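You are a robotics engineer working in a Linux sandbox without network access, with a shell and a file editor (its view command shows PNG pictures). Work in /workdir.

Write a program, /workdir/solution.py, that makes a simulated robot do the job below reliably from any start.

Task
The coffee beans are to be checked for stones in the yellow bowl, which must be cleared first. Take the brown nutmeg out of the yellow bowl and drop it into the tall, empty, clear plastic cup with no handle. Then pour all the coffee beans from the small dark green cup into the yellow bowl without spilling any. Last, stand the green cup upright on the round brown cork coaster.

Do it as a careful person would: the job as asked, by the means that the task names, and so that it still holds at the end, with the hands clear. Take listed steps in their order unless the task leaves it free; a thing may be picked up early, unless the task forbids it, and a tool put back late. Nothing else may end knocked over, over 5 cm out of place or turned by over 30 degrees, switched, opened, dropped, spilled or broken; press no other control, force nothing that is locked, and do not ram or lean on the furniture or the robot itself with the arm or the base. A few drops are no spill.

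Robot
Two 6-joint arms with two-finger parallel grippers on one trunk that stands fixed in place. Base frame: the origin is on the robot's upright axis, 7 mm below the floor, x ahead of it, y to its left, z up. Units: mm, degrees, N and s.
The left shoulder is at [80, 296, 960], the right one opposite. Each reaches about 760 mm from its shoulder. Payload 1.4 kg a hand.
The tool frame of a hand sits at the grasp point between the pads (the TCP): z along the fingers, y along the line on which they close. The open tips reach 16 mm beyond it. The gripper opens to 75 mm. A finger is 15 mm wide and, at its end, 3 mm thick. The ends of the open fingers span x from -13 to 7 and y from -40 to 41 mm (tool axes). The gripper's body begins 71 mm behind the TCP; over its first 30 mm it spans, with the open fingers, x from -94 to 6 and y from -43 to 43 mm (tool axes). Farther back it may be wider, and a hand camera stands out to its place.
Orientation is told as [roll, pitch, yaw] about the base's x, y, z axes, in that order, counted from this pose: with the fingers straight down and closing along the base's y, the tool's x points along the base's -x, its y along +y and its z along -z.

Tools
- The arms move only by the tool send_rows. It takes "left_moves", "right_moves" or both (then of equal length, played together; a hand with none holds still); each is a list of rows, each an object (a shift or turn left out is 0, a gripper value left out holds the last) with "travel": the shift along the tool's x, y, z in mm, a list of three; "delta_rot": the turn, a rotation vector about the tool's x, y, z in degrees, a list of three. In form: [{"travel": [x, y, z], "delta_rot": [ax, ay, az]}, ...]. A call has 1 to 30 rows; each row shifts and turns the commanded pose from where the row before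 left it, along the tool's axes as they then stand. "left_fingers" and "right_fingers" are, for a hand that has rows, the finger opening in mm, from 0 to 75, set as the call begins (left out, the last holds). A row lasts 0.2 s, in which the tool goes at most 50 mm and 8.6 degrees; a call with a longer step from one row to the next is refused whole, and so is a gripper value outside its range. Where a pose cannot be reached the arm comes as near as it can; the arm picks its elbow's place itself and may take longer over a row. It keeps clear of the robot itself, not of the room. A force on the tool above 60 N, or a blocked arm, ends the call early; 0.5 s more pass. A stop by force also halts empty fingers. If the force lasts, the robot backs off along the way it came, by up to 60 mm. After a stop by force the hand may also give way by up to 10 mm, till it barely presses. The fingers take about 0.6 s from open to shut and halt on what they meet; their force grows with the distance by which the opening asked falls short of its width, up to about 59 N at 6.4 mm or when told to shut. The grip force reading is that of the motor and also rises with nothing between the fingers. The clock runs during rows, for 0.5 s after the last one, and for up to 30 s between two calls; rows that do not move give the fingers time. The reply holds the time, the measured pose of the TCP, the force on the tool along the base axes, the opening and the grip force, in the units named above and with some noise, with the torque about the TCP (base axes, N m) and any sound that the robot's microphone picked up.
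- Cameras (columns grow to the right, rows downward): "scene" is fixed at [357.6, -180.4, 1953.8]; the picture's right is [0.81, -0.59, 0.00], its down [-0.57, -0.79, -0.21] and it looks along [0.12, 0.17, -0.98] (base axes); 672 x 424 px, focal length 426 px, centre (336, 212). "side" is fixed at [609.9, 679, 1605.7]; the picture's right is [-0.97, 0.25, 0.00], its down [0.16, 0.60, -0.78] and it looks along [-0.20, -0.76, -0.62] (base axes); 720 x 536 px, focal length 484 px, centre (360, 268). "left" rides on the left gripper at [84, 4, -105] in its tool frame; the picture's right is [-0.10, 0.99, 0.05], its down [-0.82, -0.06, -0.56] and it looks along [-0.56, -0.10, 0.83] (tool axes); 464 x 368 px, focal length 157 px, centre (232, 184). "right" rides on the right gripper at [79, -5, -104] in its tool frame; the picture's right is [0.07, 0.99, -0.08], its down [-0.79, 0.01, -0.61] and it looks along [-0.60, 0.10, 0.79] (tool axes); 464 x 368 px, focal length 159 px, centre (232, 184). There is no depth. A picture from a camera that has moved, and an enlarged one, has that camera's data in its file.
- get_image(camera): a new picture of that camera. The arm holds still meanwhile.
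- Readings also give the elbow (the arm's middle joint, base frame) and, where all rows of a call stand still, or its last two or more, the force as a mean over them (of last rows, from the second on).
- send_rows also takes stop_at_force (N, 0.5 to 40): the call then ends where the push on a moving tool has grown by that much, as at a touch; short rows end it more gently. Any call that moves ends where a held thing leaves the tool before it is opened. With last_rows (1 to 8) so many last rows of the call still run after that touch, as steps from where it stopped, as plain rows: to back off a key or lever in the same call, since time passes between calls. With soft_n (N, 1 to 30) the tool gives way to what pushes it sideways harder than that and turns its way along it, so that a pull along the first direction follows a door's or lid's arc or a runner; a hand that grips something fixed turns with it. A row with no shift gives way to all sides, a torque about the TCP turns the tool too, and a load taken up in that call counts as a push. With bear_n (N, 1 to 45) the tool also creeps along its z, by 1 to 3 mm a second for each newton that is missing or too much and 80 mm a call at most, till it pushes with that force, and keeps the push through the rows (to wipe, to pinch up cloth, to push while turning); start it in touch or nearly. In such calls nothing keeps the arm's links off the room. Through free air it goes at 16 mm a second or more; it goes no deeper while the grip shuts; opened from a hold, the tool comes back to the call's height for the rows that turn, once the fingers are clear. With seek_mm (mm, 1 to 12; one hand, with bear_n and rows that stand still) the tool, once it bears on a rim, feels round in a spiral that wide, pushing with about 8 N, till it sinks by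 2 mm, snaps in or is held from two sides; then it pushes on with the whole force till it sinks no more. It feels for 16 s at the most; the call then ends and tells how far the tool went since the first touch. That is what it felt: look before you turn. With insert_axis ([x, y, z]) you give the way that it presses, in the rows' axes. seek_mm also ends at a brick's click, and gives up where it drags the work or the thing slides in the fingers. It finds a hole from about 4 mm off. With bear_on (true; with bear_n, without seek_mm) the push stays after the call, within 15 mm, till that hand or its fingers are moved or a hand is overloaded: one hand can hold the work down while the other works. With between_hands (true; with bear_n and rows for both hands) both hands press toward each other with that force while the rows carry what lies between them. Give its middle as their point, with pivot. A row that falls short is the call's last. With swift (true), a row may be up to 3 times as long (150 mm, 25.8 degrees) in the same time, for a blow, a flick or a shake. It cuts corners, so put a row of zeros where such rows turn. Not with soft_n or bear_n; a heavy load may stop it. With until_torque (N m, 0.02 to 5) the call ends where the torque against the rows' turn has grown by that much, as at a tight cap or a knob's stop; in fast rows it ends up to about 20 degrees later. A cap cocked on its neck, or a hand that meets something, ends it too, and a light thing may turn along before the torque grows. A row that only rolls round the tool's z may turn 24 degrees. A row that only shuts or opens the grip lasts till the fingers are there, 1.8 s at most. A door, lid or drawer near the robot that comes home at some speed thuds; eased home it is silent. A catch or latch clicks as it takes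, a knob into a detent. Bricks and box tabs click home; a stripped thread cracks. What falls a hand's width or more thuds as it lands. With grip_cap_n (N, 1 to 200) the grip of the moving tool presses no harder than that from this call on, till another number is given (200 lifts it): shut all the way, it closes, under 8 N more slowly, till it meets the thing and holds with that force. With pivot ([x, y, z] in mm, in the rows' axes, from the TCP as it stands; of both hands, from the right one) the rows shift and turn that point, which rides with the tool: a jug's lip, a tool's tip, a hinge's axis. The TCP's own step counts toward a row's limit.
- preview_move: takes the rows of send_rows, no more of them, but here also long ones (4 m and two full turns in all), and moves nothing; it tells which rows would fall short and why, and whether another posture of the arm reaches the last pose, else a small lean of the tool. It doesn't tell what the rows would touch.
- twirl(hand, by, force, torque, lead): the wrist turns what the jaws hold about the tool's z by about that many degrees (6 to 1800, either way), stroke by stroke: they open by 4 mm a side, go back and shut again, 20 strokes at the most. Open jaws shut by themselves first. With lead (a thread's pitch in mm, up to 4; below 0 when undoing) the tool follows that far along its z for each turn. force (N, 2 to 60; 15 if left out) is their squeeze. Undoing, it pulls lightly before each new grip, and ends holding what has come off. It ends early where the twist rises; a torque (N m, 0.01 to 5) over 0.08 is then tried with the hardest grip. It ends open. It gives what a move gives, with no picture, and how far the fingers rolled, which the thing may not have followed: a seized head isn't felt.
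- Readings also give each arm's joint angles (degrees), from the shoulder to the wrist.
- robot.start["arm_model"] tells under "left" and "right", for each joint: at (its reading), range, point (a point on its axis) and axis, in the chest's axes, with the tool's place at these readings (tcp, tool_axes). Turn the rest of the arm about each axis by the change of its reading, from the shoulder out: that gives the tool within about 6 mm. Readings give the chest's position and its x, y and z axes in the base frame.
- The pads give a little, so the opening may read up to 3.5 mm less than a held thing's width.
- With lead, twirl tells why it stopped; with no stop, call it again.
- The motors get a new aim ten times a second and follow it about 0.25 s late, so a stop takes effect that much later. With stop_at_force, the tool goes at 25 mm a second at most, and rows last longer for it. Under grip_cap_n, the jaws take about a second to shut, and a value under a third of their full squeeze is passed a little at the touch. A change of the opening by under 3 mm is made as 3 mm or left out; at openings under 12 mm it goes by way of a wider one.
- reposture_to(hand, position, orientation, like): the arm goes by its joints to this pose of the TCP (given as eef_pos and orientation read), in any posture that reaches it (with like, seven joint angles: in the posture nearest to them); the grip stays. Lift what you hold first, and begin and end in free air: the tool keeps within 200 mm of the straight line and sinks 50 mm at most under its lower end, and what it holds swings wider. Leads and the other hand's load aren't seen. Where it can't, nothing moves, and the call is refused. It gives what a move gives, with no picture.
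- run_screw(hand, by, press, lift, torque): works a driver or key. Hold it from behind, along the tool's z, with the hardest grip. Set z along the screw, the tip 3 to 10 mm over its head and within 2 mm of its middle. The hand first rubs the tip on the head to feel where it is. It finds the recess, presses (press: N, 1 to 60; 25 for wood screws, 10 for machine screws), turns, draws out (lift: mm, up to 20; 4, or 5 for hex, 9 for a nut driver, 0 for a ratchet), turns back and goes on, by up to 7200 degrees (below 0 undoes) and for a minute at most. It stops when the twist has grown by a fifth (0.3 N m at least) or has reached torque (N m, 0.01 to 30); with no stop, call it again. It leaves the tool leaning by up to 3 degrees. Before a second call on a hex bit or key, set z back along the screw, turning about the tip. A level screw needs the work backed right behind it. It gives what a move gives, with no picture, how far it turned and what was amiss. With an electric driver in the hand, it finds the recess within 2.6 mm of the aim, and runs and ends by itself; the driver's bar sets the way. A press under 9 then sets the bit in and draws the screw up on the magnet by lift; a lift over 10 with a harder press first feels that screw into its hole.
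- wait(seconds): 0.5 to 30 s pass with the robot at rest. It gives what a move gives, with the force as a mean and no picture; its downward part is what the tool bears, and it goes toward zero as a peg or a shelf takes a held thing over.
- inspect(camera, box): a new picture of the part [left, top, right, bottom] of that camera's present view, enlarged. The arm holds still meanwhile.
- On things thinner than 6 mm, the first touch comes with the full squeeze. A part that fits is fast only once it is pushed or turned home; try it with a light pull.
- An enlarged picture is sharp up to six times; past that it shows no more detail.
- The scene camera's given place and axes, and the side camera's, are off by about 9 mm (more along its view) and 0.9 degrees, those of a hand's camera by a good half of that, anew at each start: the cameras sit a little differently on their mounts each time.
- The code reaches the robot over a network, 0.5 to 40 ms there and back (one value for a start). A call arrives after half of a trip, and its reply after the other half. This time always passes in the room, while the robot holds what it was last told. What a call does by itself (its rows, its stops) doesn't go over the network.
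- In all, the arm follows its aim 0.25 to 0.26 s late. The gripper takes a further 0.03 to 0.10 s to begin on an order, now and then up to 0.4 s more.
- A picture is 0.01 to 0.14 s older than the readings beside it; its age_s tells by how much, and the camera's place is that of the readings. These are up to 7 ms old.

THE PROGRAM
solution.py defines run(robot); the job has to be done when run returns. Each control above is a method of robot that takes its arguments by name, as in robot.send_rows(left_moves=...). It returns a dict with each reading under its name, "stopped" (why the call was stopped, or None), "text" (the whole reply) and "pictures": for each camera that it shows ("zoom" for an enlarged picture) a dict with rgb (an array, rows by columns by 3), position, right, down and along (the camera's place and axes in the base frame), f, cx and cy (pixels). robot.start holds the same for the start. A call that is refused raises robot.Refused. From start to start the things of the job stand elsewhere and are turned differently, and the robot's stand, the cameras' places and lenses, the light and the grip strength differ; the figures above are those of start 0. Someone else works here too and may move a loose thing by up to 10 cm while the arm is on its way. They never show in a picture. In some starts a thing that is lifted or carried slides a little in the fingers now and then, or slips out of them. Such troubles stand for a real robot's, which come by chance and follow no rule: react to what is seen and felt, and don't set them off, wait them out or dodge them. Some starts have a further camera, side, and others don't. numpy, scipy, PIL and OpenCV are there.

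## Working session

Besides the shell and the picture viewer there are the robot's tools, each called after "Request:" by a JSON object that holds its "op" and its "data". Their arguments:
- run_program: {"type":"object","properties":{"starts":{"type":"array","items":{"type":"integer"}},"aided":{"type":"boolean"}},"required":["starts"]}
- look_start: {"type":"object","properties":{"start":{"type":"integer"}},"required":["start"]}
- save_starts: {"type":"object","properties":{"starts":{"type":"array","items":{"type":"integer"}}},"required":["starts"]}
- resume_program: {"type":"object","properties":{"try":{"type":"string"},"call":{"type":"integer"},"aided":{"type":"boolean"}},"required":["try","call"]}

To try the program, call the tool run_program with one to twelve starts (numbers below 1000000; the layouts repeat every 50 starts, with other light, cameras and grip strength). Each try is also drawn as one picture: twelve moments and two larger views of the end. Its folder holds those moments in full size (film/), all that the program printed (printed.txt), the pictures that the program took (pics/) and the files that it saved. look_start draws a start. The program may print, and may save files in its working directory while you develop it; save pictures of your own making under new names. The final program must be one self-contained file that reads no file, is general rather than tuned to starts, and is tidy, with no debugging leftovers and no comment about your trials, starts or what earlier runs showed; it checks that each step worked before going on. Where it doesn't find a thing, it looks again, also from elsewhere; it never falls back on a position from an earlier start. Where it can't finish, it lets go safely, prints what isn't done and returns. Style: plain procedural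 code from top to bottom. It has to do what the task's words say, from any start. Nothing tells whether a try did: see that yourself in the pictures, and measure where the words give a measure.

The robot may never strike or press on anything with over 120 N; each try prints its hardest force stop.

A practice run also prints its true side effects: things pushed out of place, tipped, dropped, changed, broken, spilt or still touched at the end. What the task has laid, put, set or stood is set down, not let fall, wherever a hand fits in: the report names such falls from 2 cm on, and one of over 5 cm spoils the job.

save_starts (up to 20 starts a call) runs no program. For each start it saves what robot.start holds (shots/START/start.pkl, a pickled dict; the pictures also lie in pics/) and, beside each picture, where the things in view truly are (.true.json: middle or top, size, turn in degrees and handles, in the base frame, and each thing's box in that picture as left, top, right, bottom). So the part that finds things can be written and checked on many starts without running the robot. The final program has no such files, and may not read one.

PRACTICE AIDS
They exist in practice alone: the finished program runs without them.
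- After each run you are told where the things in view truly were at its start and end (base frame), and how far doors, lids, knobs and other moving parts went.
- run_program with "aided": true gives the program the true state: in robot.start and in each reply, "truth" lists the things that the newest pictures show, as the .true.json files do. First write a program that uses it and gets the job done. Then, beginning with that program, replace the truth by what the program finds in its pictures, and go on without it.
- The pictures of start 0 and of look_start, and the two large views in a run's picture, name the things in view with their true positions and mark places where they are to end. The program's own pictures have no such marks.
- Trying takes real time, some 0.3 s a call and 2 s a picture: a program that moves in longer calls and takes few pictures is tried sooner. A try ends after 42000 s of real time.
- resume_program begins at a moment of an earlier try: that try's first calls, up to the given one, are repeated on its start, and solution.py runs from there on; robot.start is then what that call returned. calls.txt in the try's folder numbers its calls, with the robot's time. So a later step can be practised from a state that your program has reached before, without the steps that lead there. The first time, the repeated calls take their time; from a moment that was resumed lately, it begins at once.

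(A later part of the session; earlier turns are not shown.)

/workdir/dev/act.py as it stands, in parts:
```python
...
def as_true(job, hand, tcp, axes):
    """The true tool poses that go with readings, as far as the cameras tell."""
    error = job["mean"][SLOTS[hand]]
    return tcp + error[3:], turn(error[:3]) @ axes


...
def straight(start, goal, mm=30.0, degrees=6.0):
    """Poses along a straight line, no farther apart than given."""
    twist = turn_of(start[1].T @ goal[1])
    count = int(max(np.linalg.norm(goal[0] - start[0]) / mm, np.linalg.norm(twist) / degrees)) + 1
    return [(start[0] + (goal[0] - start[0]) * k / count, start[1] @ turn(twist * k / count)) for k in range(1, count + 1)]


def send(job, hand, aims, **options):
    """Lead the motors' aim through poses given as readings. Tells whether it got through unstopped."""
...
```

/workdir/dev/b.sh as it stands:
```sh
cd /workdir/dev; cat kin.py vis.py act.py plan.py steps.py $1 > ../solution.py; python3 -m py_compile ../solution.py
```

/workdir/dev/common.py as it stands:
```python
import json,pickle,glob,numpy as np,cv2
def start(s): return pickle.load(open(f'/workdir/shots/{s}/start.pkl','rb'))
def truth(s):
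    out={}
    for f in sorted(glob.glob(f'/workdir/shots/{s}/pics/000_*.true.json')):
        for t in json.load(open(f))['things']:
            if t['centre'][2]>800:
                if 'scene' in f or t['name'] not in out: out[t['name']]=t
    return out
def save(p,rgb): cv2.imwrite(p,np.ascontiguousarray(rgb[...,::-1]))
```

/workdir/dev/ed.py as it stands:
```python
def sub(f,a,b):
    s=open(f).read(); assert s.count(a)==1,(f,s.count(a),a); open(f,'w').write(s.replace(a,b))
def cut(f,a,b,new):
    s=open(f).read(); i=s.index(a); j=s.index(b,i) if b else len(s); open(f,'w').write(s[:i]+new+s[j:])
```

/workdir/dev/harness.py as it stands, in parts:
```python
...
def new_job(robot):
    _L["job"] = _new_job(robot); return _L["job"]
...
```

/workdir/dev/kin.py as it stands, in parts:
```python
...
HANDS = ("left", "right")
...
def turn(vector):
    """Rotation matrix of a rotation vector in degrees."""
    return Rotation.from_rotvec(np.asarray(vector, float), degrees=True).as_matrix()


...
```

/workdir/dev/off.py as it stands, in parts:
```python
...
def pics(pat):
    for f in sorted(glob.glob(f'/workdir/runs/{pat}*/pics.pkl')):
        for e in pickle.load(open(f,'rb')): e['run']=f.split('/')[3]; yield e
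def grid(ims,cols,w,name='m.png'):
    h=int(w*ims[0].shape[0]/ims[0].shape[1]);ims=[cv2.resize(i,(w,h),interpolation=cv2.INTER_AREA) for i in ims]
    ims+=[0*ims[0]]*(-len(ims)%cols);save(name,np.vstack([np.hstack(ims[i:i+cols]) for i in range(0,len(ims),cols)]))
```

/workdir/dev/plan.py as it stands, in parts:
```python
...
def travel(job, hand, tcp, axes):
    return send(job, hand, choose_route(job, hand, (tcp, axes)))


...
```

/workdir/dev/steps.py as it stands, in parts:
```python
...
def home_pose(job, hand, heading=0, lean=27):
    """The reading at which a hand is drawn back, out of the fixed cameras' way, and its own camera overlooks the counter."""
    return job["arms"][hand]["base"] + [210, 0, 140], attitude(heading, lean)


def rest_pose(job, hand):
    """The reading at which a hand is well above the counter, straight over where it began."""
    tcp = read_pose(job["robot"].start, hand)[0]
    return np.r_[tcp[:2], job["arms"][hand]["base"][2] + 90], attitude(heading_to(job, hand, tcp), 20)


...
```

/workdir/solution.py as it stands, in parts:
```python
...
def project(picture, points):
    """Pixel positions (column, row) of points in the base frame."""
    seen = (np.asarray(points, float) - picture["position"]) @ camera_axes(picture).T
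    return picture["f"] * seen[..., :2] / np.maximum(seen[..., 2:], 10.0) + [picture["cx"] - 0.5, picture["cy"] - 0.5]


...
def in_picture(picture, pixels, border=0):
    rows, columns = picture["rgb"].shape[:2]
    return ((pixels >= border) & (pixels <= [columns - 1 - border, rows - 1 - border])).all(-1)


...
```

Request:
{"op": "run_program", "data": {"starts": [108], "aided": true}}

```text
start 108: the program ran to its end; ended at 163 s after 130 calls; force stops 0; side effects: red towel is still touched; picture: runs/013_start108/film.png
truly, at the start (base frame, mm): nutmeg middle [665.0, -63.0, 902.0], turned -85.0 degrees; shaker cup middle [593.0, -253.0, 963.0], turned 29.0 degrees; coffee bean cup middle [650.0, 112.0, 921.0], turned -111.0 degrees; yellow bowl middle [665.0, -63.0, 919.0], turned -85.0 degrees; coaster middle [624.0, 235.0, 891.0], turned -20.0 degrees; tall glass middle [539.0, 238.0, 656.0], turned -16.0 degrees; coffee tin middle [617.0, 504.0, 934.0], turned -68.0 degrees; glass middle [547.0, -225.0, 636.0], turned 152.0 degrees; plate middle [572.0, 445.0, 676.0], turned -44.0 degrees; ramekin middle [557.0, -335.0, 611.0], turned -77.0 degrees; plate middle [571.0, 445.0, 670.0], turned 45.0 degrees; plate middle [571.0, 444.0, 664.0], turned -119.0 degrees; tall glass middle [553.0, 152.0, 656.0], turned 36.0 degrees; plate middle [572.0, 445.0, 658.0], turned -20.0 degrees; plate middle [571.0, 444.0, 652.0], turned 132.0 degrees; plate middle [572.0, 445.0, 647.0], turned -96.0 degrees
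truly, at the end (base frame, mm): nutmeg middle [590.0, -263.0, 902.0], turned -155.0 degrees; shaker cup middle [593.0, -253.0, 963.0], turned 29.0 degrees; coffee bean cup middle [627.0, 234.0, 927.0], turned -98.0 degrees; yellow bowl middle [664.0, -64.0, 919.0], turned -85.0 degrees; coaster middle [624.0, 235.0, 891.0], turned -20.0 degrees; microwave door middle [425.0, -598.0, 1114.0], turned to 0.0 degrees (shut 0.0, open 100.0); coffee tin middle [617.0, 504.0, 934.0], turned -68.0 degrees; tall glass middle [539.0, 238.0, 656.0], turned -16.0 degrees; plate middle [572.0, 445.0, 676.0], turned -44.0 degrees
truly, parts that move: microwave door turns from 0 (shut) to 100 (open) degrees: 0 at the start, 0 to 0 on the way, 0 at the end; milk frother switch slides from 0 (shut) to 16 (open) mm: 0 at the start, 0 to 0 on the way, 0 at the end; milk frother whisk turns from 0 (shut) to 360 (open) degrees: 0 at the start, 0 to 0 on the way, 0 at the end; coffee maker switch slides from 0 (shut) to 16 (open) mm: 0 at the start, 0 to 0 on the way, 0 at the end
```

```bash
cd /workdir/dev && ls ../runs/013_start108/pics | head -8; python3 - <<'E'
exec(open('off.py').read())
from PIL import Image
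fs=sorted(glob.glob('../runs/013_start108/film/*'))
ims=[np.array(Image.open(f).convert('RGB')) for f in (fs[0],fs[-1])]
# starts whose fixed cameras see the area beside the right shoulder
c=[]
for s in range(50):
    d=start(s)
    for cam in ('scene','side'):
        if cam in d['pictures']:
            p=d['pictures'][cam];px=project(p,np.array([[0,-400,880.],[-100,-400,880]]))
            if in_picture(p,px,10).all(): c.append((s,cam))
print(c)
for s,cam in ([x for x in c if x[0]==8]+c)[:2]: ims.append(start(s)['pictures'][cam]['rgb'])
grid(ims,2,560)
E
echo 'def run(robot):
    robot.wait(seconds=20)' > ../solution.py
```

```text
000_left.json
000_left.png
000_right.json
000_right.png
000_scene.json
000_scene.png
000_side.json
000_side.png
[(0, 'side'), (1, 'scene'), (2, 'side'), (3, 'scene'), (4, 'side'), (5, 'scene'), (6, 'scene'), (7, 'scene'), (7, 'side'), (8, 'scene'), (8, 'side'), (9, 'scene'), (10, 'scene'), (10, 'side'), (11, 'scene'), (11, 'side'), (12, 'side'), (14, 'scene'), (14, 'side'), (15, 'scene'), (16, 'scene'), (17, 'scene'), (18, 'scene'), (19, 'scene'), (19, 'side'), (20, 'side'), (21, 'side'), (22, 'scene'), (22, 'side'), (24, 'side'), (25, 'scene'), (26, 'side'), (27, 'scene'), (28, 'side'), (29, 'scene'), (30, 'scene'), (30, 'side'), (31, 'scene'), (31, 'side'), (33, 'side'), (34, 'scene'), (34, 'side'), (36, 'scene'), (36, 'side'), (38, 'side'), (40, 'scene'), (41, 'scene'), (41, 'side'), (42, 'scene'), (42, 'side'), (43, 'scene'), (43, 'side'), (44, 'scene'), (44, 'side'), (45, 'scene'), (46, 'scene'), (46, 'side'), (47, 'side'), (48, 'scene'), (48, 'side')]
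```

View /workdir/dev/m.png

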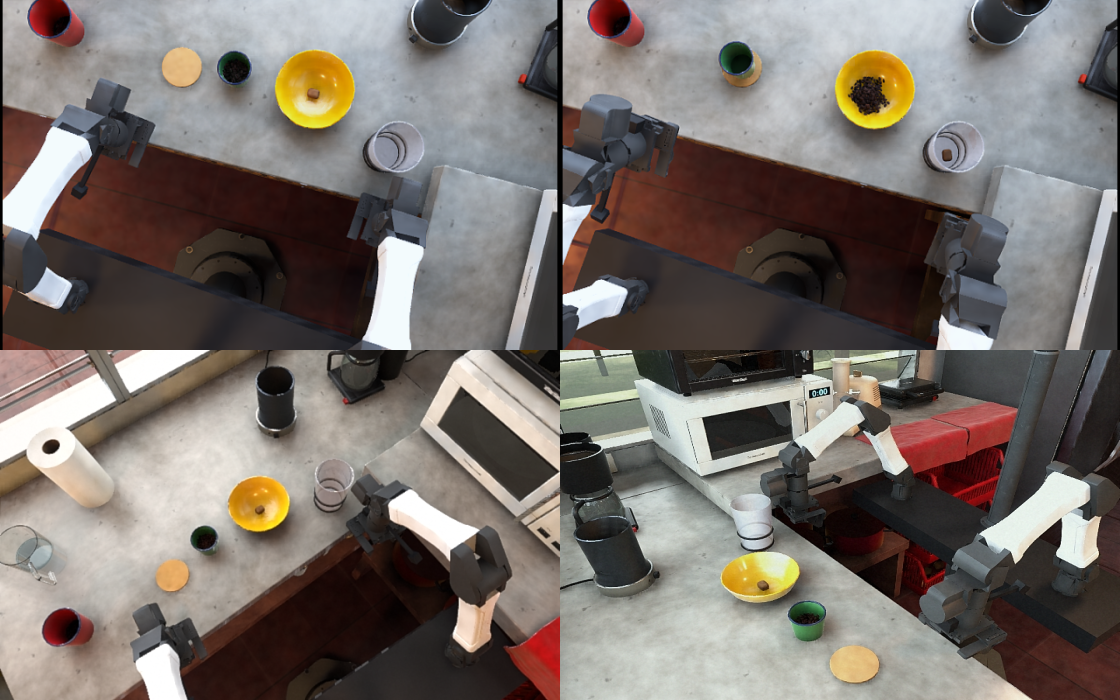

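Request:
{"op": "run_program", "data": {"starts": [108], "aided": true}}

```text
start 108: the program ran to its end; ended at 21 s after 1 calls; force stops 0; side effects: none; picture: runs/014_start108/film.png
truly, at the start (base frame, mm): nutmeg middle [665.0, -63.0, 902.0], turned -85.0 degrees; shaker cup middle [593.0, -253.0, 963.0], turned 29.0 degrees; coffee bean cup middle [650.0, 112.0, 921.0], turned -111.0 degrees; yellow bowl middle [665.0, -63.0, 919.0], turned -85.0 degrees; coaster middle [624.0, 235.0, 891.0], turned -20.0 degrees; tall glass middle [539.0, 238.0, 656.0], turned -16.0 degrees; coffee tin middle [617.0, 504.0, 934.0], turned -68.0 degrees; glass middle [547.0, -225.0, 636.0], turned 152.0 degrees; plate middle [572.0, 445.0, 676.0], turned -44.0 degrees; ramekin middle [557.0, -335.0, 611.0], turned -77.0 degrees; plate middle [571.0, 445.0, 670.0], turned 45.0 degrees; plate middle [571.0, 444.0, 664.0], turned -119.0 degrees; tall glass middle [553.0, 152.0, 656.0], turned 36.0 degrees; plate middle [572.0, 445.0, 658.0], turned -20.0 degrees; plate middle [571.0, 444.0, 652.0], turned 132.0 degrees; plate middle [572.0, 445.0, 647.0], turned -96.0 degrees
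truly, at the end (base frame, mm): nutmeg middle [665.0, -63.0, 902.0], turned -85.0 degrees; shaker cup middle [593.0, -253.0, 963.0], turned 29.0 degrees; coffee bean cup middle [650.0, 112.0, 921.0], turned -111.0 degrees; yellow bowl middle [665.0, -63.0, 919.0], turned -85.0 degrees; coaster middle [624.0, 235.0, 891.0], turned -20.0 degrees; tall glass middle [539.0, 238.0, 656.0], turned -16.0 degrees; coffee tin middle [617.0, 504.0, 934.0], turned -68.0 degrees; glass middle [547.0, -225.0, 636.0], turned 152.0 degrees; plate middle [572.0, 445.0, 676.0], turned -44.0 degrees; ramekin middle [557.0, -335.0, 611.0], turned -77.0 degrees; plate middle [571.0, 445.0, 670.0], turned 45.0 degrees; plate middle [571.0, 444.0, 664.0], turned -119.0 degrees; tall glass middle [553.0, 152.0, 656.0], turned 36.0 degrees; plate middle [572.0, 445.0, 658.0], turned -20.0 degrees; plate middle [571.0, 444.0, 652.0], turned 132.0 degrees; plate middle [572.0, 445.0, 647.0], turned -96.0 degrees
```

```bash
cd /workdir/dev && cat > e5.py <<'E'
def run(robot):
    job = new_job(robot)
    for hand in HANDS:
        tcp, axes = job["aims"][hand]
        risen = (np.r_[tcp[:2], 960], axes)
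        rest = rest_pose(job, hand)
        way = [(tcp, axes)] + straight((tcp, axes), risen) + straight(risen, rest) + straight(rest, home_pose(job, hand))
        send(job, hand, way); print(job["reply"]["chest position"])
        send(job, hand, way[::-1])
    print(job["reply"]["right_joint angles"])
E
sh b.sh e5.py
```

```text
(no output)
```

Request:
{"op": "run_program", "data": {"starts": [108], "aided": true}}

```text
start 108: the program ran to its end; ended at 12 s after 4 calls; force stops 0; side effects: red towel is still touched; picture: runs/015_start108/film.png
truly, at the start (base frame, mm): nutmeg middle [665.0, -63.0, 902.0], turned -85.0 degrees; shaker cup middle [593.0, -253.0, 963.0], turned 29.0 degrees; coffee bean cup middle [650.0, 112.0, 921.0], turned -111.0 degrees; yellow bowl middle [665.0, -63.0, 919.0], turned -85.0 degrees; coaster middle [624.0, 235.0, 891.0], turned -20.0 degrees; tall glass middle [539.0, 238.0, 656.0], turned -16.0 degrees; coffee tin middle [617.0, 504.0, 934.0], turned -68.0 degrees; glass middle [547.0, -225.0, 636.0], turned 152.0 degrees; plate middle [572.0, 445.0, 676.0], turned -44.0 degrees; ramekin middle [557.0, -335.0, 611.0], turned -77.0 degrees; plate middle [571.0, 445.0, 670.0], turned 45.0 degrees; plate middle [571.0, 444.0, 664.0], turned -119.0 degrees; tall glass middle [553.0, 152.0, 656.0], turned 36.0 degrees; plate middle [572.0, 445.0, 658.0], turned -20.0 degrees; plate middle [571.0, 444.0, 652.0], turned 132.0 degrees; plate middle [572.0, 445.0, 647.0], turned -96.0 degrees
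truly, at the end (base frame, mm): nutmeg middle [665.0, -63.0, 902.0], turned -85.0 degrees; shaker cup middle [593.0, -253.0, 963.0], turned 29.0 degrees; coffee bean cup middle [650.0, 112.0, 921.0], turned -111.0 degrees; yellow bowl middle [665.0, -63.0, 919.0], turned -85.0 degrees; coaster middle [624.0, 235.0, 891.0], turned -20.0 degrees; tall glass middle [539.0, 238.0, 656.0], turned -16.0 degrees; coffee tin middle [617.0, 504.0, 934.0], turned -68.0 degrees; glass middle [547.0, -225.0, 636.0], turned 152.0 degrees; plate middle [572.0, 445.0, 676.0], turned -44.0 degrees; plate middle [571.0, 445.0, 670.0], turned 45.0 degrees; ramekin middle [557.0, -335.0, 611.0], turned -77.0 degrees; plate middle [571.0, 444.0, 664.0], turned -119.0 degrees; tall glass middle [553.0, 152.0, 656.0], turned 36.0 degrees; plate middle [572.0, 445.0, 658.0], turned -20.0 degrees; plate middle [571.0, 444.0, 652.0], turned 132.0 degrees; plate middle [572.0, 445.0, 647.0], turned -96.0 degrees
truly, parts that move: microwave door turns from 0 (shut) to 100 (open) degrees: 0 at the start, 0 to 0 on the way, 0 at the end
[-0.1, 0.2, 960.1]
[-0.1, 0.2, 960.1]
[0.3, 26.0, 0.0, 93.0, 60.0, 89.8, -0.2]
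```

```bash
cd /workdir/dev && cat > e5.py <<'E'
def run(robot):
    job = new_job(robot)
    for hand in ("left",):
        tcp, axes = job["aims"][hand]
        risen = (np.r_[tcp[:2], 960], axes)
        rest = rest_pose(job, hand)
        way = [(tcp, axes)] + straight((tcp, axes), risen) + straight(risen, rest) + straight(rest, home_pose(job, hand))
        send(job, hand, way); print(job["reply"]["chest position"])
        send(job, hand, way[::-1]); print(job["reply"]["chest position"])
    print([robot.wait(seconds=1)["chest position"] for _ in range(3)], robot.start["chest position"])
E
sh b.sh e5.py; python3 - <<'E'
exec(open('off.py').read())
print([(s,start(s)['chest position']) for s in range(50) if np.abs(np.array(start(s)['chest position'])-[0,0,960]).max()>0.01])
for r in ('010_start100','010_start104','010_start131','013'):
    print(r,{tuple(e['job']['reply']['chest position']) for e in pics(r)})
# right shoulder in the room frame
R=[]
for s in range(50):
    T=truth(s);b=np.array(T['yellow bowl']['centre']);M=turn([0,0,T['yellow bowl']['yaw']+86]);R.append([s,*(M.T@([0,-400,0]-b))[:2]])
R=np.array(R);print(R[np.argsort(R[:,2])[:8]].round().tolist())
E
```

```text
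[(1, [-0.0, 0.1, 960.2]), (2, [-0.1, 0.0, 960.1]), (3, [-0.0, -0.1, 959.9]), (5, [0.2, -0.0, 960.0]), (6, [-0.2, -0.0, 960.2]), (7, [0.0, 0.1, 959.9]), (8, [-0.0, 0.0, 959.9]), (9, [-0.1, -0.1, 960.0]), (10, [-0.1, -0.1, 960.0]), (11, [-0.1, 0.2, 960.1]), (12, [-0.1, 0.2, 960.2]), (13, [0.1, 0.1, 960.1]), (14, [-0.0, 0.1, 959.9]), (15, [0.1, -0.0, 959.8]), (16, [-0.0, -0.1, 960.0]), (17, [-0.0, 0.1, 959.9]), (18, [-0.2, 0.0, 960.2]), (19, [-0.0, 0.1, 959.9]), (20, [0.0, -0.2, 960.0]), (22, [-0.1, -0.0, 960.0]), (23, [-0.1, 0.1, 960.1]), (24, [0.1, -0.1, 960.1]), (25, [-0.1, 0.0, 960.0]), (26, [-0.0, 0.1, 960.1]), (27, [-0.1, 0.0, 960.1]), (28, [0.0, 0.0, 960.1]), (29, [0.0, 0.0, 960.1]), (30, [0.1, 0.0, 960.1]), (31, [0.0, -0.1, 960.1]), (32, [0.2, 0.1, 959.9]), (33, [-0.0, 0.0, 960.2]), (34, [-0.1, 0.0, 960.0]), (35, [-0.1, -0.2, 960.0]), (36, [0.1, 0.1, 960.1]), (37, [-0.0, -0.3, 959.8]), (38, [0.0, 0.1, 960.1]), (39, [-0.0, -0.1, 960.0]), (40, [-0.0, 0.1, 960.0]), (41, [-0.2, 0.0, 959.9]), (42, [0.1, -0.1, 960.1]), (43, [-0.1, -0.0, 960.1]), (44, [0.1, -0.1, 960.0]), (46, [0.1, -0.1, 960.0]), (47, [0.1, -0.0, 960.0]), (48, [0.1, 0.2, 960.0])]
010_start100 {(0.2, -0.0, 960.1), (0.1, -0.0, 960.1)}
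010_start104 {(-0.1, -0.1, 960.2)}
010_start131 {(0.1, 0.0, 960.0)}
013 {(-0.1, 0.2, 960.1), (0.0, 0.2, 960.1)}
[[43.0, -525.0, -476.0], [28.0, -504.0, -470.0], [18.0, -473.0, -464.0], [13.0, -531.0, -461.0], [10.0, -586.0, -460.0], [9.0, -510.0, -460.0], [23.0, -473.0, -455.0], [16.0, -544.0, -453.0]]
```

Request:
{"op": "run_program", "data": {"starts": [108], "aided": true}}

```text
start 108: the program ran to its end; ended at 11 s after 5 calls; force stops 0; side effects: red towel is still touched; picture: runs/016_start108/film.png
truly, at the start (base frame, mm): nutmeg middle [665.0, -63.0, 902.0], turned -85.0 degrees; shaker cup middle [593.0, -253.0, 963.0], turned 29.0 degrees; coffee bean cup middle [650.0, 112.0, 921.0], turned -111.0 degrees; yellow bowl middle [665.0, -63.0, 919.0], turned -85.0 degrees; coaster middle [624.0, 235.0, 891.0], turned -20.0 degrees; tall glass middle [539.0, 238.0, 656.0], turned -16.0 degrees; coffee tin middle [617.0, 504.0, 934.0], turned -68.0 degrees; glass middle [547.0, -225.0, 636.0], turned 152.0 degrees; plate middle [572.0, 445.0, 676.0], turned -44.0 degrees; ramekin middle [557.0, -335.0, 611.0], turned -77.0 degrees; plate middle [571.0, 445.0, 670.0], turned 45.0 degrees; plate middle [571.0, 444.0, 664.0], turned -119.0 degrees; tall glass middle [553.0, 152.0, 656.0], turned 36.0 degrees; plate middle [572.0, 445.0, 658.0], turned -20.0 degrees; plate middle [571.0, 444.0, 652.0], turned 132.0 degrees; plate middle [572.0, 445.0, 647.0], turned -96.0 degrees
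truly, at the end (base frame, mm): nutmeg middle [665.0, -63.0, 902.0], turned -85.0 degrees; shaker cup middle [593.0, -253.0, 963.0], turned 29.0 degrees; coffee bean cup middle [650.0, 112.0, 921.0], turned -111.0 degrees; yellow bowl middle [665.0, -63.0, 919.0], turned -85.0 degrees; coaster middle [624.0, 235.0, 891.0], turned -20.0 degrees; tall glass middle [539.0, 238.0, 656.0], turned -16.0 degrees; coffee tin middle [617.0, 504.0, 934.0], turned -68.0 degrees; glass middle [547.0, -225.0, 636.0], turned 152.0 degrees; ramekin middle [557.0, -335.0, 611.0], turned -77.0 degrees; plate middle [572.0, 445.0, 676.0], turned -44.0 degrees; plate middle [571.0, 445.0, 670.0], turned 45.0 degrees; plate middle [571.0, 444.0, 664.0], turned -119.0 degrees; tall glass middle [553.0, 152.0, 656.0], turned 36.0 degrees; plate middle [572.0, 445.0, 658.0], turned -20.0 degrees; plate middle [571.0, 444.0, 652.0], turned 132.0 degrees; plate middle [572.0, 445.0, 647.0], turned -96.0 degrees
truly, parts that move: microwave door turns from 0 (shut) to 100 (open) degrees: 0 at the start, 0 to 0 on the way, 0 at the end
[-0.1, 0.2, 960.1]
[-0.1, 0.2, 960.1]
[[-0.1, 0.2, 960.1], [-0.1, 0.2, 960.1], [-0.1, 0.2, 960.1]] [-0.1, 0.2, 960.1]
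```

```bash
cd /workdir/dev && python3 - <<'E'
from ed import *
sub('steps.py','''            break
    for hand in HANDS:
        travel(job, hand, *as_true(job, hand, *rest_pose(job, hand)))
''','''            break
''')
E
sh b.sh harness.py; rm -r ../runs/011* ../runs/014* ../runs/015* ../runs/016*
```

```text
(no output)
```

Request:
{"op": "run_program", "data": {"starts": [236,249,240,245,247,203,211,215,222,233], "aided": true}}

```text
start 236: the program ran to its end; ended at 116 s after 86 calls; force stops 0; side effects: none; picture: runs/017_start236/film.png
truly, at the start (base frame, mm): nutmeg middle [568.0, -198.0, 895.0], turned -96.0 degrees; shaker cup middle [526.0, -451.0, 956.0], turned -16.0 degrees; coffee bean cup middle [717.0, -36.0, 914.0], turned 173.0 degrees; yellow bowl middle [568.0, -198.0, 912.0], turned -96.0 degrees; coaster middle [578.0, 148.0, 884.0], turned 58.0 degrees; glass middle [423.0, -337.0, 629.0], turned 83.0 degrees; glass middle [445.0, -242.0, 629.0], turned 108.0 degrees; coffee tin middle [631.0, 369.0, 927.0], turned -79.0 degrees; ramekin middle [408.0, -453.0, 604.0], turned -88.0 degrees; plate middle [575.0, 309.0, 669.0], turned -56.0 degrees; tall glass middle [538.0, -361.0, 649.0], turned -177.0 degrees; plate middle [574.0, 309.0, 663.0], turned 34.0 degrees; glass middle [472.0, -154.0, 629.0], turned 61.0 degrees; plate middle [574.0, 308.0, 657.0], turned -130.0 degrees; plate middle [574.0, 309.0, 651.0], turned -32.0 degrees; plate middle [574.0, 309.0, 645.0], turned 121.0 degrees
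truly, at the end (base frame, mm): nutmeg middle [525.0, -452.0, 895.0], turned -173.0 degrees; shaker cup middle [526.0, -451.0, 956.0], turned -16.0 degrees; coffee bean cup middle [584.0, 151.0, 920.0], turned -152.0 degrees; yellow bowl middle [568.0, -198.0, 912.0], turned -96.0 degrees; coaster middle [580.0, 150.0, 884.0], turned 58.0 degrees; microwave door middle [227.0, -685.0, 1107.0], turned to 0.0 degrees (shut 0.0, open 100.0); coffee tin middle [631.0, 369.0, 927.0], turned -79.0 degrees; microwave time dial middle [-18.0, -632.0, 1112.0], turned to -0.0 degrees (shut 0.0, open 330.0); microwave stop button middle [3.0, -643.0, 1016.0], slid to -0.0 (shut 0.0, open 2.0)
truly, parts that move: milk frother switch slides from 0 (shut) to 16 (open) mm: 0 at the start, 0 to 0 on the way, 0 at the end; microwave door turns from 0 (shut) to 100 (open) degrees: 0 at the start, 0 to 0 on the way, 0 at the end; microwave time dial turns from 0 (shut) to 330 (open) degrees: -0 at the start, -0 to -0 on the way, -0 at the end; microwave stop button slides from 0 (shut) to 2 (open) mm: -0 at the start, -0 to -0 on the way, -0 at the end; milk frother whisk turns from 0 (shut) to 360 (open) degrees: 0 at the start, 0 to 0 on the way, 0 at the end; coffee maker switch slides from 0 (shut) to 16 (open) mm: 0 at the start, 0 to 0 on the way, 0 at the end; coffee maker lid turns from 0 (shut) to 110 (open) degrees: 105 at the start, 105 to 105 on the way, 105 at the end

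start 249: the program ran to its end; ended at 217 s after 178 calls; force stops 0; side effects: none; picture: runs/017_start249/film.png
truly, at the start (base frame, mm): nutmeg middle [617.0, -140.0, 885.0], turned -85.0 degrees; shaker cup middle [631.0, -369.0, 946.0], turned 91.0 degrees; coffee bean cup middle [671.0, -5.0, 904.0], turned -166.0 degrees; yellow bowl middle [617.0, -140.0, 902.0], turned -85.0 degrees; coaster middle [715.0, 340.0, 874.0], turned 174.0 degrees; coffee tin middle [569.0, 428.0, 916.0], turned -68.0 degrees; glass middle [510.0, -273.0, 619.0], turned 149.0 degrees; glass middle [477.0, -162.0, 619.0], turned 80.0 degrees; plate middle [522.0, 400.0, 658.0], turned -44.0 degrees; plate middle [521.0, 400.0, 653.0], turned 45.0 degrees; ramekin middle [519.0, -409.0, 594.0], turned -52.0 degrees; tall glass middle [489.0, 193.0, 639.0], turned -16.0 degrees; plate middle [521.0, 399.0, 647.0], turned -119.0 degrees; plate middle [522.0, 400.0, 641.0], turned -21.0 degrees; tall glass middle [621.0, -257.0, 639.0], turned -138.0 degrees; plate middle [521.0, 399.0, 635.0], turned 132.0 degrees
truly, at the end (base frame, mm): nutmeg middle [645.0, -347.0, 885.0], turned -158.0 degrees; shaker cup middle [630.0, -361.0, 946.0], turned 89.0 degrees; coffee bean cup middle [713.0, 342.0, 910.0], turned -121.0 degrees; yellow bowl middle [631.0, -134.0, 902.0], turned -84.0 degrees; coaster middle [717.0, 340.0, 874.0], turned 174.0 degrees; microwave door middle [375.0, -643.0, 1097.0], turned to 0.0 degrees (shut 0.0, open 100.0); coffee tin middle [569.0, 428.0, 916.0], turned -68.0 degrees
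truly, parts that move: microwave door turns from 0 (shut) to 100 (open) degrees: 0 at the start, 0 to 0 on the way, 0 at the end; milk frother switch slides from 0 (shut) to 16 (open) mm: 0 at the start, 0 to 0 on the way, 0 at the end; coffee maker switch slides from 0 (shut) to 16 (open) mm: 0 at the start, 0 to 0 on the way, 0 at the end; coffee maker lid turns from 0 (shut) to 110 (open) degrees: 105 at the start, 105 to 105 on the way, 105 at the end

start 240: the program ran to its end; ended at 218 s after 185 calls; force stops 0; side effects: none; picture: runs/017_start240/film.png
truly, at the start (base frame, mm): nutmeg middle [582.0, -195.0, 886.0], turned -94.0 degrees; shaker cup middle [567.0, -386.0, 948.0], turned 5.0 degrees; coffee bean cup middle [613.0, -24.0, 906.0], turned -149.0 degrees; yellow bowl middle [582.0, -195.0, 904.0], turned -94.0 degrees; coaster middle [757.0, 192.0, 876.0], turned -141.0 degrees; glass middle [429.0, -329.0, 621.0], turned 102.0 degrees; coffee tin middle [618.0, 374.0, 918.0], turned -76.0 degrees; glass middle [481.0, -232.0, 621.0], turned 102.0 degrees; plate middle [565.0, 326.0, 660.0], turned -53.0 degrees; ramekin middle [437.0, -443.0, 596.0], turned -85.0 degrees; plate middle [564.0, 326.0, 655.0], turned 37.0 degrees; plate middle [564.0, 325.0, 649.0], turned -127.0 degrees; plate middle [565.0, 326.0, 643.0], turned -29.0 degrees; plate middle [564.0, 326.0, 637.0], turned 124.0 degrees; glass middle [485.0, -142.0, 621.0], turned 64.0 degrees; plate middle [565.0, 326.0, 631.0], turned -104.0 degrees
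truly, at the end (base frame, mm): nutmeg middle [589.0, -392.0, 887.0], turned -97.0 degrees; shaker cup middle [567.0, -386.0, 948.0], turned 5.0 degrees; coffee bean cup middle [764.0, 191.0, 911.0], turned -132.0 degrees; yellow bowl middle [584.0, -194.0, 904.0], turned -94.0 degrees; coaster middle [761.0, 192.0, 876.0], turned -141.0 degrees; microwave door middle [267.0, -684.0, 1099.0], turned to 0.0 degrees (shut 0.0, open 100.0); coffee tin middle [618.0, 374.0, 918.0], turned -76.0 degrees; microwave time dial middle [20.0, -643.0, 1103.0], turned to -0.0 degrees (shut 0.0, open 330.0); microwave stop button middle [41.0, -654.0, 1007.0], slid to -0.0 (shut 0.0, open 2.0)
truly, parts that move: microwave door turns from 0 (shut) to 100 (open) degrees: 0 at the start, 0 to 0 on the way, 0 at the end; microwave time dial turns from 0 (shut) to 330 (open) degrees: -0 at the start, -0 to -0 on the way, -0 at the end; microwave stop button slides from 0 (shut) to 2 (open) mm: -0 at the start, -0 to -0 on the way, -0 at the end; milk frother switch slides from 0 (shut) to 16 (open) mm: 0 at the start, 0 to 0 on the way, 0 at the end; coffee maker switch slides from 0 (shut) to 16 (open) mm: 0 at the start, 0 to 0 on the way, 0 at the end

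start 245: the program ran to its end; ended at 187 s after 149 calls; force stops 0; side effects: none; picture: runs/017_start245/film.png
truly, at the start (base frame, mm): nutmeg middle [602.0, -109.0, 900.0], turned -88.0 degrees; shaker cup middle [520.0, -348.0, 962.0], turned -34.0 degrees; coffee bean cup middle [703.0, 60.0, 920.0], turned -153.0 degrees; yellow bowl middle [602.0, -109.0, 918.0], turned -88.0 degrees; coaster middle [661.0, 258.0, 891.0], turned -40.0 degrees; plate middle [495.0, 358.0, 675.0], turned -48.0 degrees; plate middle [495.0, 358.0, 669.0], turned 42.0 degrees; plate middle [495.0, 358.0, 663.0], turned -122.0 degrees; glass middle [449.0, -318.0, 635.0], turned 118.0 degrees; plate middle [495.0, 359.0, 657.0], turned -24.0 degrees; glass middle [427.0, -208.0, 635.0], turned 133.0 degrees; plate middle [494.0, 358.0, 651.0], turned 129.0 degrees; plate middle [495.0, 359.0, 646.0], turned -99.0 degrees; plate middle [495.0, 359.0, 640.0], turned 11.0 degrees; tall glass middle [450.0, 154.0, 655.0], turned -19.0 degrees; plate middle [494.0, 359.0, 635.0], turned -144.0 degrees
truly, at the end (base frame, mm): nutmeg middle [499.0, -351.0, 901.0], turned -95.0 degrees; shaker cup middle [520.0, -348.0, 962.0], turned -34.0 degrees; coffee bean cup middle [660.0, 259.0, 926.0], turned -140.0 degrees; yellow bowl middle [600.0, -110.0, 918.0], turned -87.0 degrees; coaster middle [662.0, 258.0, 891.0], turned -40.0 degrees; microwave door middle [289.0, -674.0, 1113.0], turned to 0.0 degrees (shut 0.0, open 100.0); coffee tin middle [586.0, 461.0, 933.0], turned -71.0 degrees
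truly, parts that move: milk frother switch slides from 0 (shut) to 16 (open) mm: 0 at the start, 0 to 0 on the way, 0 at the end; microwave door turns from 0 (shut) to 100 (open) degrees: 0 at the start, 0 to 0 on the way, 0 at the end; coffee maker switch slides from 0 (shut) to 16 (open) mm: 0 at the start, 0 to 0 on the way, 0 at the end

start 247: the program ran to its end; ended at 154 s after 118 calls; force stops 0; side effects: none; picture: runs/017_start247/film.png
truly, at the start (base frame, mm): nutmeg middle [582.0, -177.0, 899.0], turned -89.0 degrees; shaker cup middle [479.0, -412.0, 960.0], turned -114.0 degrees; coffee bean cup middle [514.0, -14.0, 918.0], turned -6.0 degrees; yellow bowl middle [582.0, -177.0, 916.0], turned -89.0 degrees; coaster middle [733.0, 235.0, 888.0], turned -43.0 degrees; coffee tin middle [569.0, 393.0, 930.0], turned -71.0 degrees; plate middle [520.0, 346.0, 672.0], turned -48.0 degrees; glass middle [456.0, -233.0, 633.0], turned 110.0 degrees; plate middle [520.0, 346.0, 667.0], turned 42.0 degrees; glass middle [481.0, -324.0, 633.0], turned 98.0 degrees; plate middle [520.0, 346.0, 661.0], turned -122.0 degrees; plate middle [520.0, 346.0, 655.0], turned -24.0 degrees; plate middle [519.0, 346.0, 649.0], turned 129.0 degrees; plate middle [520.0, 346.0, 643.0], turned -99.0 degrees; plate middle [520.0, 346.0, 638.0], turned 11.0 degrees; plate middle [519.0, 346.0, 632.0], turned -144.0 degrees
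truly, at the end (base frame, mm): nutmeg middle [482.0, -423.0, 899.0], turned 22.0 degrees; shaker cup middle [480.0, -412.0, 960.0], turned -114.0 degrees; coffee bean cup middle [743.0, 237.0, 924.0], turned 29.0 degrees; yellow bowl middle [585.0, -176.0, 916.0], turned -88.0 degrees; coaster middle [741.0, 234.0, 888.0], turned -43.0 degrees; coffee tin middle [569.0, 393.0, 930.0], turned -71.0 degrees; microwave door middle [309.0, -685.0, 1111.0], turned to 0.0 degrees (shut 0.0, open 100.0)
truly, parts that move: microwave door turns from 0 (shut) to 100 (open) degrees: 0 at the start, 0 to 0 on the way, 0 at the end; milk frother switch slides from 0 (shut) to 16 (open) mm: 0 at the start, 0 to 0 on the way, 0 at the end; coffee maker switch slides from 0 (shut) to 16 (open) mm: 0 at the start, 0 to 0 on the way, 0 at the end

start 203: the program ran to its end; ended at 160 s after 128 calls; force stops 0; side effects: none; picture: runs/017_start203/film.png
truly, at the start (base frame, mm): nutmeg middle [579.0, -103.0, 894.0], turned -86.0 degrees; shaker cup middle [555.0, -270.0, 956.0], turned 32.0 degrees; coffee bean cup middle [662.0, 64.0, 914.0], turned -60.0 degrees; yellow bowl middle [579.0, -103.0, 912.0], turned -86.0 degrees; coaster middle [554.0, 323.0, 885.0], turned -14.0 degrees; coffee tin middle [538.0, 465.0, 927.0], turned -68.0 degrees; plate middle [498.0, 321.0, 669.0], turned -45.0 degrees; plate middle [498.0, 321.0, 663.0], turned 44.0 degrees; plate middle [498.0, 321.0, 657.0], turned -119.0 degrees; glass middle [437.0, -252.0, 629.0], turned 124.0 degrees; plate middle [498.0, 321.0, 651.0], turned -21.0 degrees; plate middle [498.0, 321.0, 645.0], turned 132.0 degrees; plate middle [498.0, 321.0, 640.0], turned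 -96.0 degrees; plate middle [498.0, 321.0, 634.0], turned 13.0 degrees; plate middle [498.0, 321.0, 629.0], turned -141.0 degrees; glass middle [490.0, -335.0, 629.0], turned 115.0 degrees
truly, at the end (base frame, mm): nutmeg middle [558.0, -275.0, 896.0], turned -88.0 degrees; shaker cup middle [555.0, -270.0, 956.0], turned 32.0 degrees; coffee bean cup middle [558.0, 316.0, 920.0], turned 95.0 degrees; yellow bowl middle [586.0, -98.0, 912.0], turned -85.0 degrees; coaster middle [556.0, 323.0, 885.0], turned -14.0 degrees; coffee tin middle [538.0, 465.0, 927.0], turned -68.0 degrees; microwave door middle [340.0, -719.0, 1107.0], turned to 0.0 degrees (shut 0.0, open 100.0)
truly, parts that move: microwave door turns from 0 (shut) to 100 (open) degrees: 0 at the start, 0 to 0 on the way, 0 at the end; microwave time dial turns from 0 (shut) to 330 (open) degrees: -0 at the start, -0 to -0 on the way, -0 at the end; milk frother switch slides from 0 (shut) to 16 (open) mm: 0 at the start, 0 to 0 on the way, 0 at the end; milk frother whisk turns from 0 (shut) to 360 (open) degrees: 0 at the start, 0 to 0 on the way, 0 at the end; coffee maker switch slides from 0 (shut) to 16 (open) mm: 0 at the start, 0 to 0 on the way, 0 at the end

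start 211: the program ran to its end; ended at 158 s after 138 calls; force stops 0; side effects: none; picture: runs/017_start211/film.png
truly, at the start (base frame, mm): nutmeg middle [649.0, -94.0, 893.0], turned -87.0 degrees; shaker cup middle [513.0, -283.0, 955.0], turned 108.0 degrees; coffee bean cup middle [663.0, 77.0, 913.0], turned -62.0 degrees; yellow bowl middle [649.0, -94.0, 911.0], turned -87.0 degrees; coaster middle [518.0, 264.0, 883.0], turned -142.0 degrees; plate middle [541.0, 370.0, 668.0], turned -46.0 degrees; plate middle [540.0, 370.0, 663.0], turned 44.0 degrees; plate middle [540.0, 370.0, 656.0], turned -120.0 degrees; plate middle [541.0, 371.0, 650.0], turned -22.0 degrees; plate middle [540.0, 370.0, 644.0], turned 131.0 degrees; tall glass middle [502.0, 165.0, 648.0], turned -17.0 degrees; plate middle [541.0, 370.0, 639.0], turned -97.0 degrees; plate middle [541.0, 370.0, 633.0], turned 12.0 degrees; plate middle [540.0, 370.0, 628.0], turned -142.0 degrees; coffee tin middle [616.0, 475.0, 926.0], turned -69.0 degrees; glass middle [464.0, -124.0, 628.0], turned 61.0 degrees
truly, at the end (base frame, mm): nutmeg middle [502.0, -275.0, 894.0], turned -113.0 degrees; shaker cup middle [513.0, -283.0, 955.0], turned 108.0 degrees; coffee bean cup middle [519.0, 268.0, 919.0], turned -58.0 degrees; yellow bowl middle [654.0, -92.0, 911.0], turned -87.0 degrees; coaster middle [520.0, 263.0, 883.0], turned -142.0 degrees; microwave door middle [365.0, -667.0, 1106.0], turned to 0.0 degrees (shut 0.0, open 100.0); microwave time dial middle [114.0, -656.0, 1111.0], turned to -0.0 degrees (shut 0.0, open 330.0); microwave stop button middle [137.0, -664.0, 1015.0], slid to -0.0 (shut 0.0, open 2.0); microwave start button middle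 [93.0, -666.0, 1015.0], slid to -0.0 (shut 0.0, open 2.0); coffee tin middle [616.0, 475.0, 926.0], turned -69.0 degrees
truly, parts that move: microwave stop button slides from 0 (shut) to 2 (open) mm: -0 at the start, -0 to -0 on the way, -0 at the end; microwave door turns from 0 (shut) to 100 (open) degrees: 0 at the start, 0 to 0 on the way, 0 at the end; microwave start button slides from 0 (shut) to 2 (open) mm: -0 at the start, -0 to -0 on the way, -0 at the end; microwave time dial turns from 0 (shut) to 330 (open) degrees: -0 at the start, -0 to -0 on the way, -0 at the end; milk frother switch slides from 0 (shut) to 16 (open) mm: 0 at the start, 0 to 0 on the way, 0 at the end; milk frother whisk turns from 0 (shut) to 360 (open) degrees: 0 at the start, 0 to 0 on the way, 0 at the end; coffee maker switch slides from 0 (shut) to 16 (open) mm: 0 at the start, 0 to 0 on the way, 0 at the end

start 215: the program ran to its end; ended at 115 s after 82 calls; force stops 0; side effects: none; picture: runs/017_start215/film.png
truly, at the start (base frame, mm): nutmeg middle [554.0, -69.0, 889.0], turned -96.0 degrees; shaker cup middle [500.0, -339.0, 951.0], turned 71.0 degrees; coffee bean cup middle [444.0, 115.0, 909.0], turned 36.0 degrees; yellow bowl middle [554.0, -69.0, 907.0], turned -96.0 degrees; coaster middle [627.0, 332.0, 879.0], turned 89.0 degrees; glass middle [419.0, -331.0, 624.0], turned 105.0 degrees; glass middle [436.0, -241.0, 624.0], turned 99.0 degrees; plate middle [544.0, 313.0, 663.0], turned -55.0 degrees; plate middle [544.0, 313.0, 658.0], turned 34.0 degrees; ramekin middle [383.0, -450.0, 599.0], turned -88.0 degrees; tall glass middle [446.0, 140.0, 644.0], turned 12.0 degrees; plate middle [544.0, 312.0, 652.0],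 turned -130.0 degrees; plate middle [544.0, 313.0, 646.0], turned -31.0 degrees; glass middle [445.0, -151.0, 624.0], turned 61.0 degrees; plate middle [543.0, 313.0, 640.0], turned 122.0 degrees; plate middle [544.0, 313.0, 635.0], turned -106.0 degrees
truly, at the end (base frame, mm): nutmeg middle [513.0, -336.0, 890.0], turned -146.0 degrees; shaker cup middle [500.0, -339.0, 951.0], turned 71.0 degrees; coffee bean cup middle [624.0, 330.0, 915.0], turned -161.0 degrees; yellow bowl middle [554.0, -69.0, 907.0], turned -96.0 degrees; coaster middle [627.0, 333.0, 879.0], turned 89.0 degrees; microwave door middle [203.0, -683.0, 1102.0], turned to 0.0 degrees (shut 0.0, open 100.0); coffee tin middle [614.0, 498.0, 921.0], turned -79.0 degrees
truly, parts that move: milk frother switch slides from 0 (shut) to 16 (open) mm: 0 at the start, 0 to 0 on the way, 0 at the end; microwave door turns from 0 (shut) to 100 (open) degrees: 0 at the start, 0 to 0 on the way, 0 at the end; milk frother whisk turns from 0 (shut) to 360 (open) degrees: 0 at the start, 0 to 0 on the way, 0 at the end; coffee maker switch slides from 0 (shut) to 16 (open) mm: 0 at the start, 0 to 0 on the way, 0 at the end

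start 222: the program ran to its end; ended at 150 s after 119 calls; force stops 0; side effects: none; picture: runs/017_start222/film.png
truly, at the start (base frame, mm): nutmeg middle [600.0, -11.0, 893.0], turned -85.0 degrees; shaker cup middle [543.0, -248.0, 955.0], turned 163.0 degrees; coffee bean cup middle [705.0, 190.0, 913.0], turned 124.0 degrees; yellow bowl middle [600.0, -11.0, 911.0], turned -85.0 degrees; coaster middle [466.0, 294.0, 883.0], turned -53.0 degrees; tall glass middle [450.0, 242.0, 647.0], turned -41.0 degrees; plate middle [511.0, 408.0, 667.0], turned -44.0 degrees; plate middle [511.0, 408.0, 662.0], turned 46.0 degrees; plate middle [511.0, 407.0, 656.0], turned -118.0 degrees; plate middle [511.0, 408.0, 650.0], turned -20.0 degrees; plate middle [511.0, 408.0, 644.0], turned 133.0 degrees; plate middle [511.0, 408.0, 638.0], turned -95.0 degrees; plate middle [511.0, 408.0, 633.0], turned 14.0 degrees; glass middle [515.0, -248.0, 628.0], turned 116.0 degrees; plate middle [511.0, 408.0, 627.0], turned -140.0 degrees; ramekin middle [502.0, -372.0, 603.0], turned -76.0 degrees
truly, at the end (base frame, mm): nutmeg middle [541.0, -248.0, 894.0], turned -83.0 degrees; shaker cup middle [543.0, -248.0, 955.0], turned 163.0 degrees; coffee bean cup middle [466.0, 294.0, 919.0], turned 147.0 degrees; yellow bowl middle [601.0, -13.0, 911.0], turned -84.0 degrees; coaster middle [468.0, 295.0, 883.0], turned -53.0 degrees; microwave door middle [372.0, -636.0, 1106.0], turned to 0.0 degrees (shut 0.0, open 100.0); microwave time dial middle [121.0, -633.0, 1110.0], turned to -0.0 degrees (shut 0.0, open 330.0); microwave stop button middle [144.0, -640.0, 1014.0], slid to -0.0 (shut 0.0, open 2.0); microwave start button middle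 [100.0, -644.0, 1014.0], slid to -0.0 (shut 0.0, open 2.0); coffee tin middle [548.0, 557.0, 925.0], turned -67.0 degrees
truly, parts that move: microwave stop button slides from 0 (shut) to 2 (open) mm: -0 at the start, -0 to -0 on the way, -0 at the end; microwave door turns from 0 (shut) to 100 (open) degrees: 0 at the start, 0 to 0 on the way, 0 at the end; microwave start button slides from 0 (shut) to 2 (open) mm: -0 at the start, -0 to -0 on the way, -0 at the end; microwave time dial turns from 0 (shut) to 330 (open) degrees: -0 at the start, -0 to -0 on the way, -0 at the end; milk frother switch slides from 0 (shut) to 16 (open) mm: 0 at the start, 0 to 0 on the way, 0 at the end; coffee maker switch slides from 0 (shut) to 16 (open) mm: 0 at the start, 0 to 0 on the way, 0 at the end

start 233: the program ran to its end; ended at 128 s after 99 calls; force stops 0; side effects: none; picture: runs/017_start233/film.png
truly, at the start (base frame, mm): nutmeg middle [540.0, -168.0, 899.0], turned -91.0 degrees; shaker cup middle [529.0, -429.0, 961.0], turned 170.0 degrees; coffee bean cup middle [421.0, 12.0, 918.0], turned 127.0 degrees; yellow bowl middle [540.0, -168.0, 916.0], turned -91.0 degrees; coaster middle [538.0, 227.0, 888.0], turned 38.0 degrees; coffee tin middle [548.0, 401.0, 931.0], turned -73.0 degrees; glass middle [399.0, -224.0, 633.0], turned 95.0 degrees; plate middle [498.0, 336.0, 673.0], turned -50.0 degrees; plate middle [497.0, 336.0, 668.0], turned 39.0 degrees; plate middle [497.0, 336.0, 662.0], turned -125.0 degrees; glass middle [453.0, -324.0, 633.0], turned 138.0 degrees; plate middle [498.0, 336.0, 656.0], turned -26.0 degrees; plate middle [497.0, 336.0, 650.0], turned 127.0 degrees; plate middle [498.0, 336.0,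 644.0], turned -101.0 degrees; plate middle [498.0, 336.0, 638.0], turned 8.0 degrees; ramekin middle [405.0, -437.0, 609.0], turned -82.0 degrees
truly, at the end (base frame, mm): nutmeg middle [542.0, -415.0, 899.0], turned -147.0 degrees; shaker cup middle [529.0, -429.0, 961.0], turned 170.0 degrees; coffee bean cup middle [538.0, 227.0, 924.0], turned -76.0 degrees; yellow bowl middle [536.0, -159.0, 916.0], turned -85.0 degrees; coaster middle [538.0, 229.0, 888.0], turned 37.0 degrees; coffee tin middle [548.0, 401.0, 931.0], turned -73.0 degrees; microwave door middle [248.0, -686.0, 1112.0], turned to 0.0 degrees (shut 0.0, open 100.0); microwave stop button middle [20.0, -666.0, 1020.0], slid to -0.0 (shut 0.0, open 2.0)
truly, parts that move: milk frother switch slides from 0 (shut) to 16 (open) mm: 0 at the start, 0 to 0 on the way, 0 at the end; microwave door turns from 0 (shut) to 100 (open) degrees: 0 at the start, 0 to 0 on the way, 0 at the end; microwave stop button slides from 0 (shut) to 2 (open) mm: -0 at the start, -0 to -0 on the way, -0 at the end; milk frother whisk turns from 0 (shut) to 360 (open) degrees: 0 at the start, 0 to 0 on the way, 0 at the end; coffee maker switch slides from 0 (shut) to 16 (open) mm: 0 at the start, 0 to 0 on the way, 0 at the end; coffee maker lid turns from 0 (shut) to 110 (open) degrees: 105 at the start, 105 to 105 on the way, 105 at the end
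```

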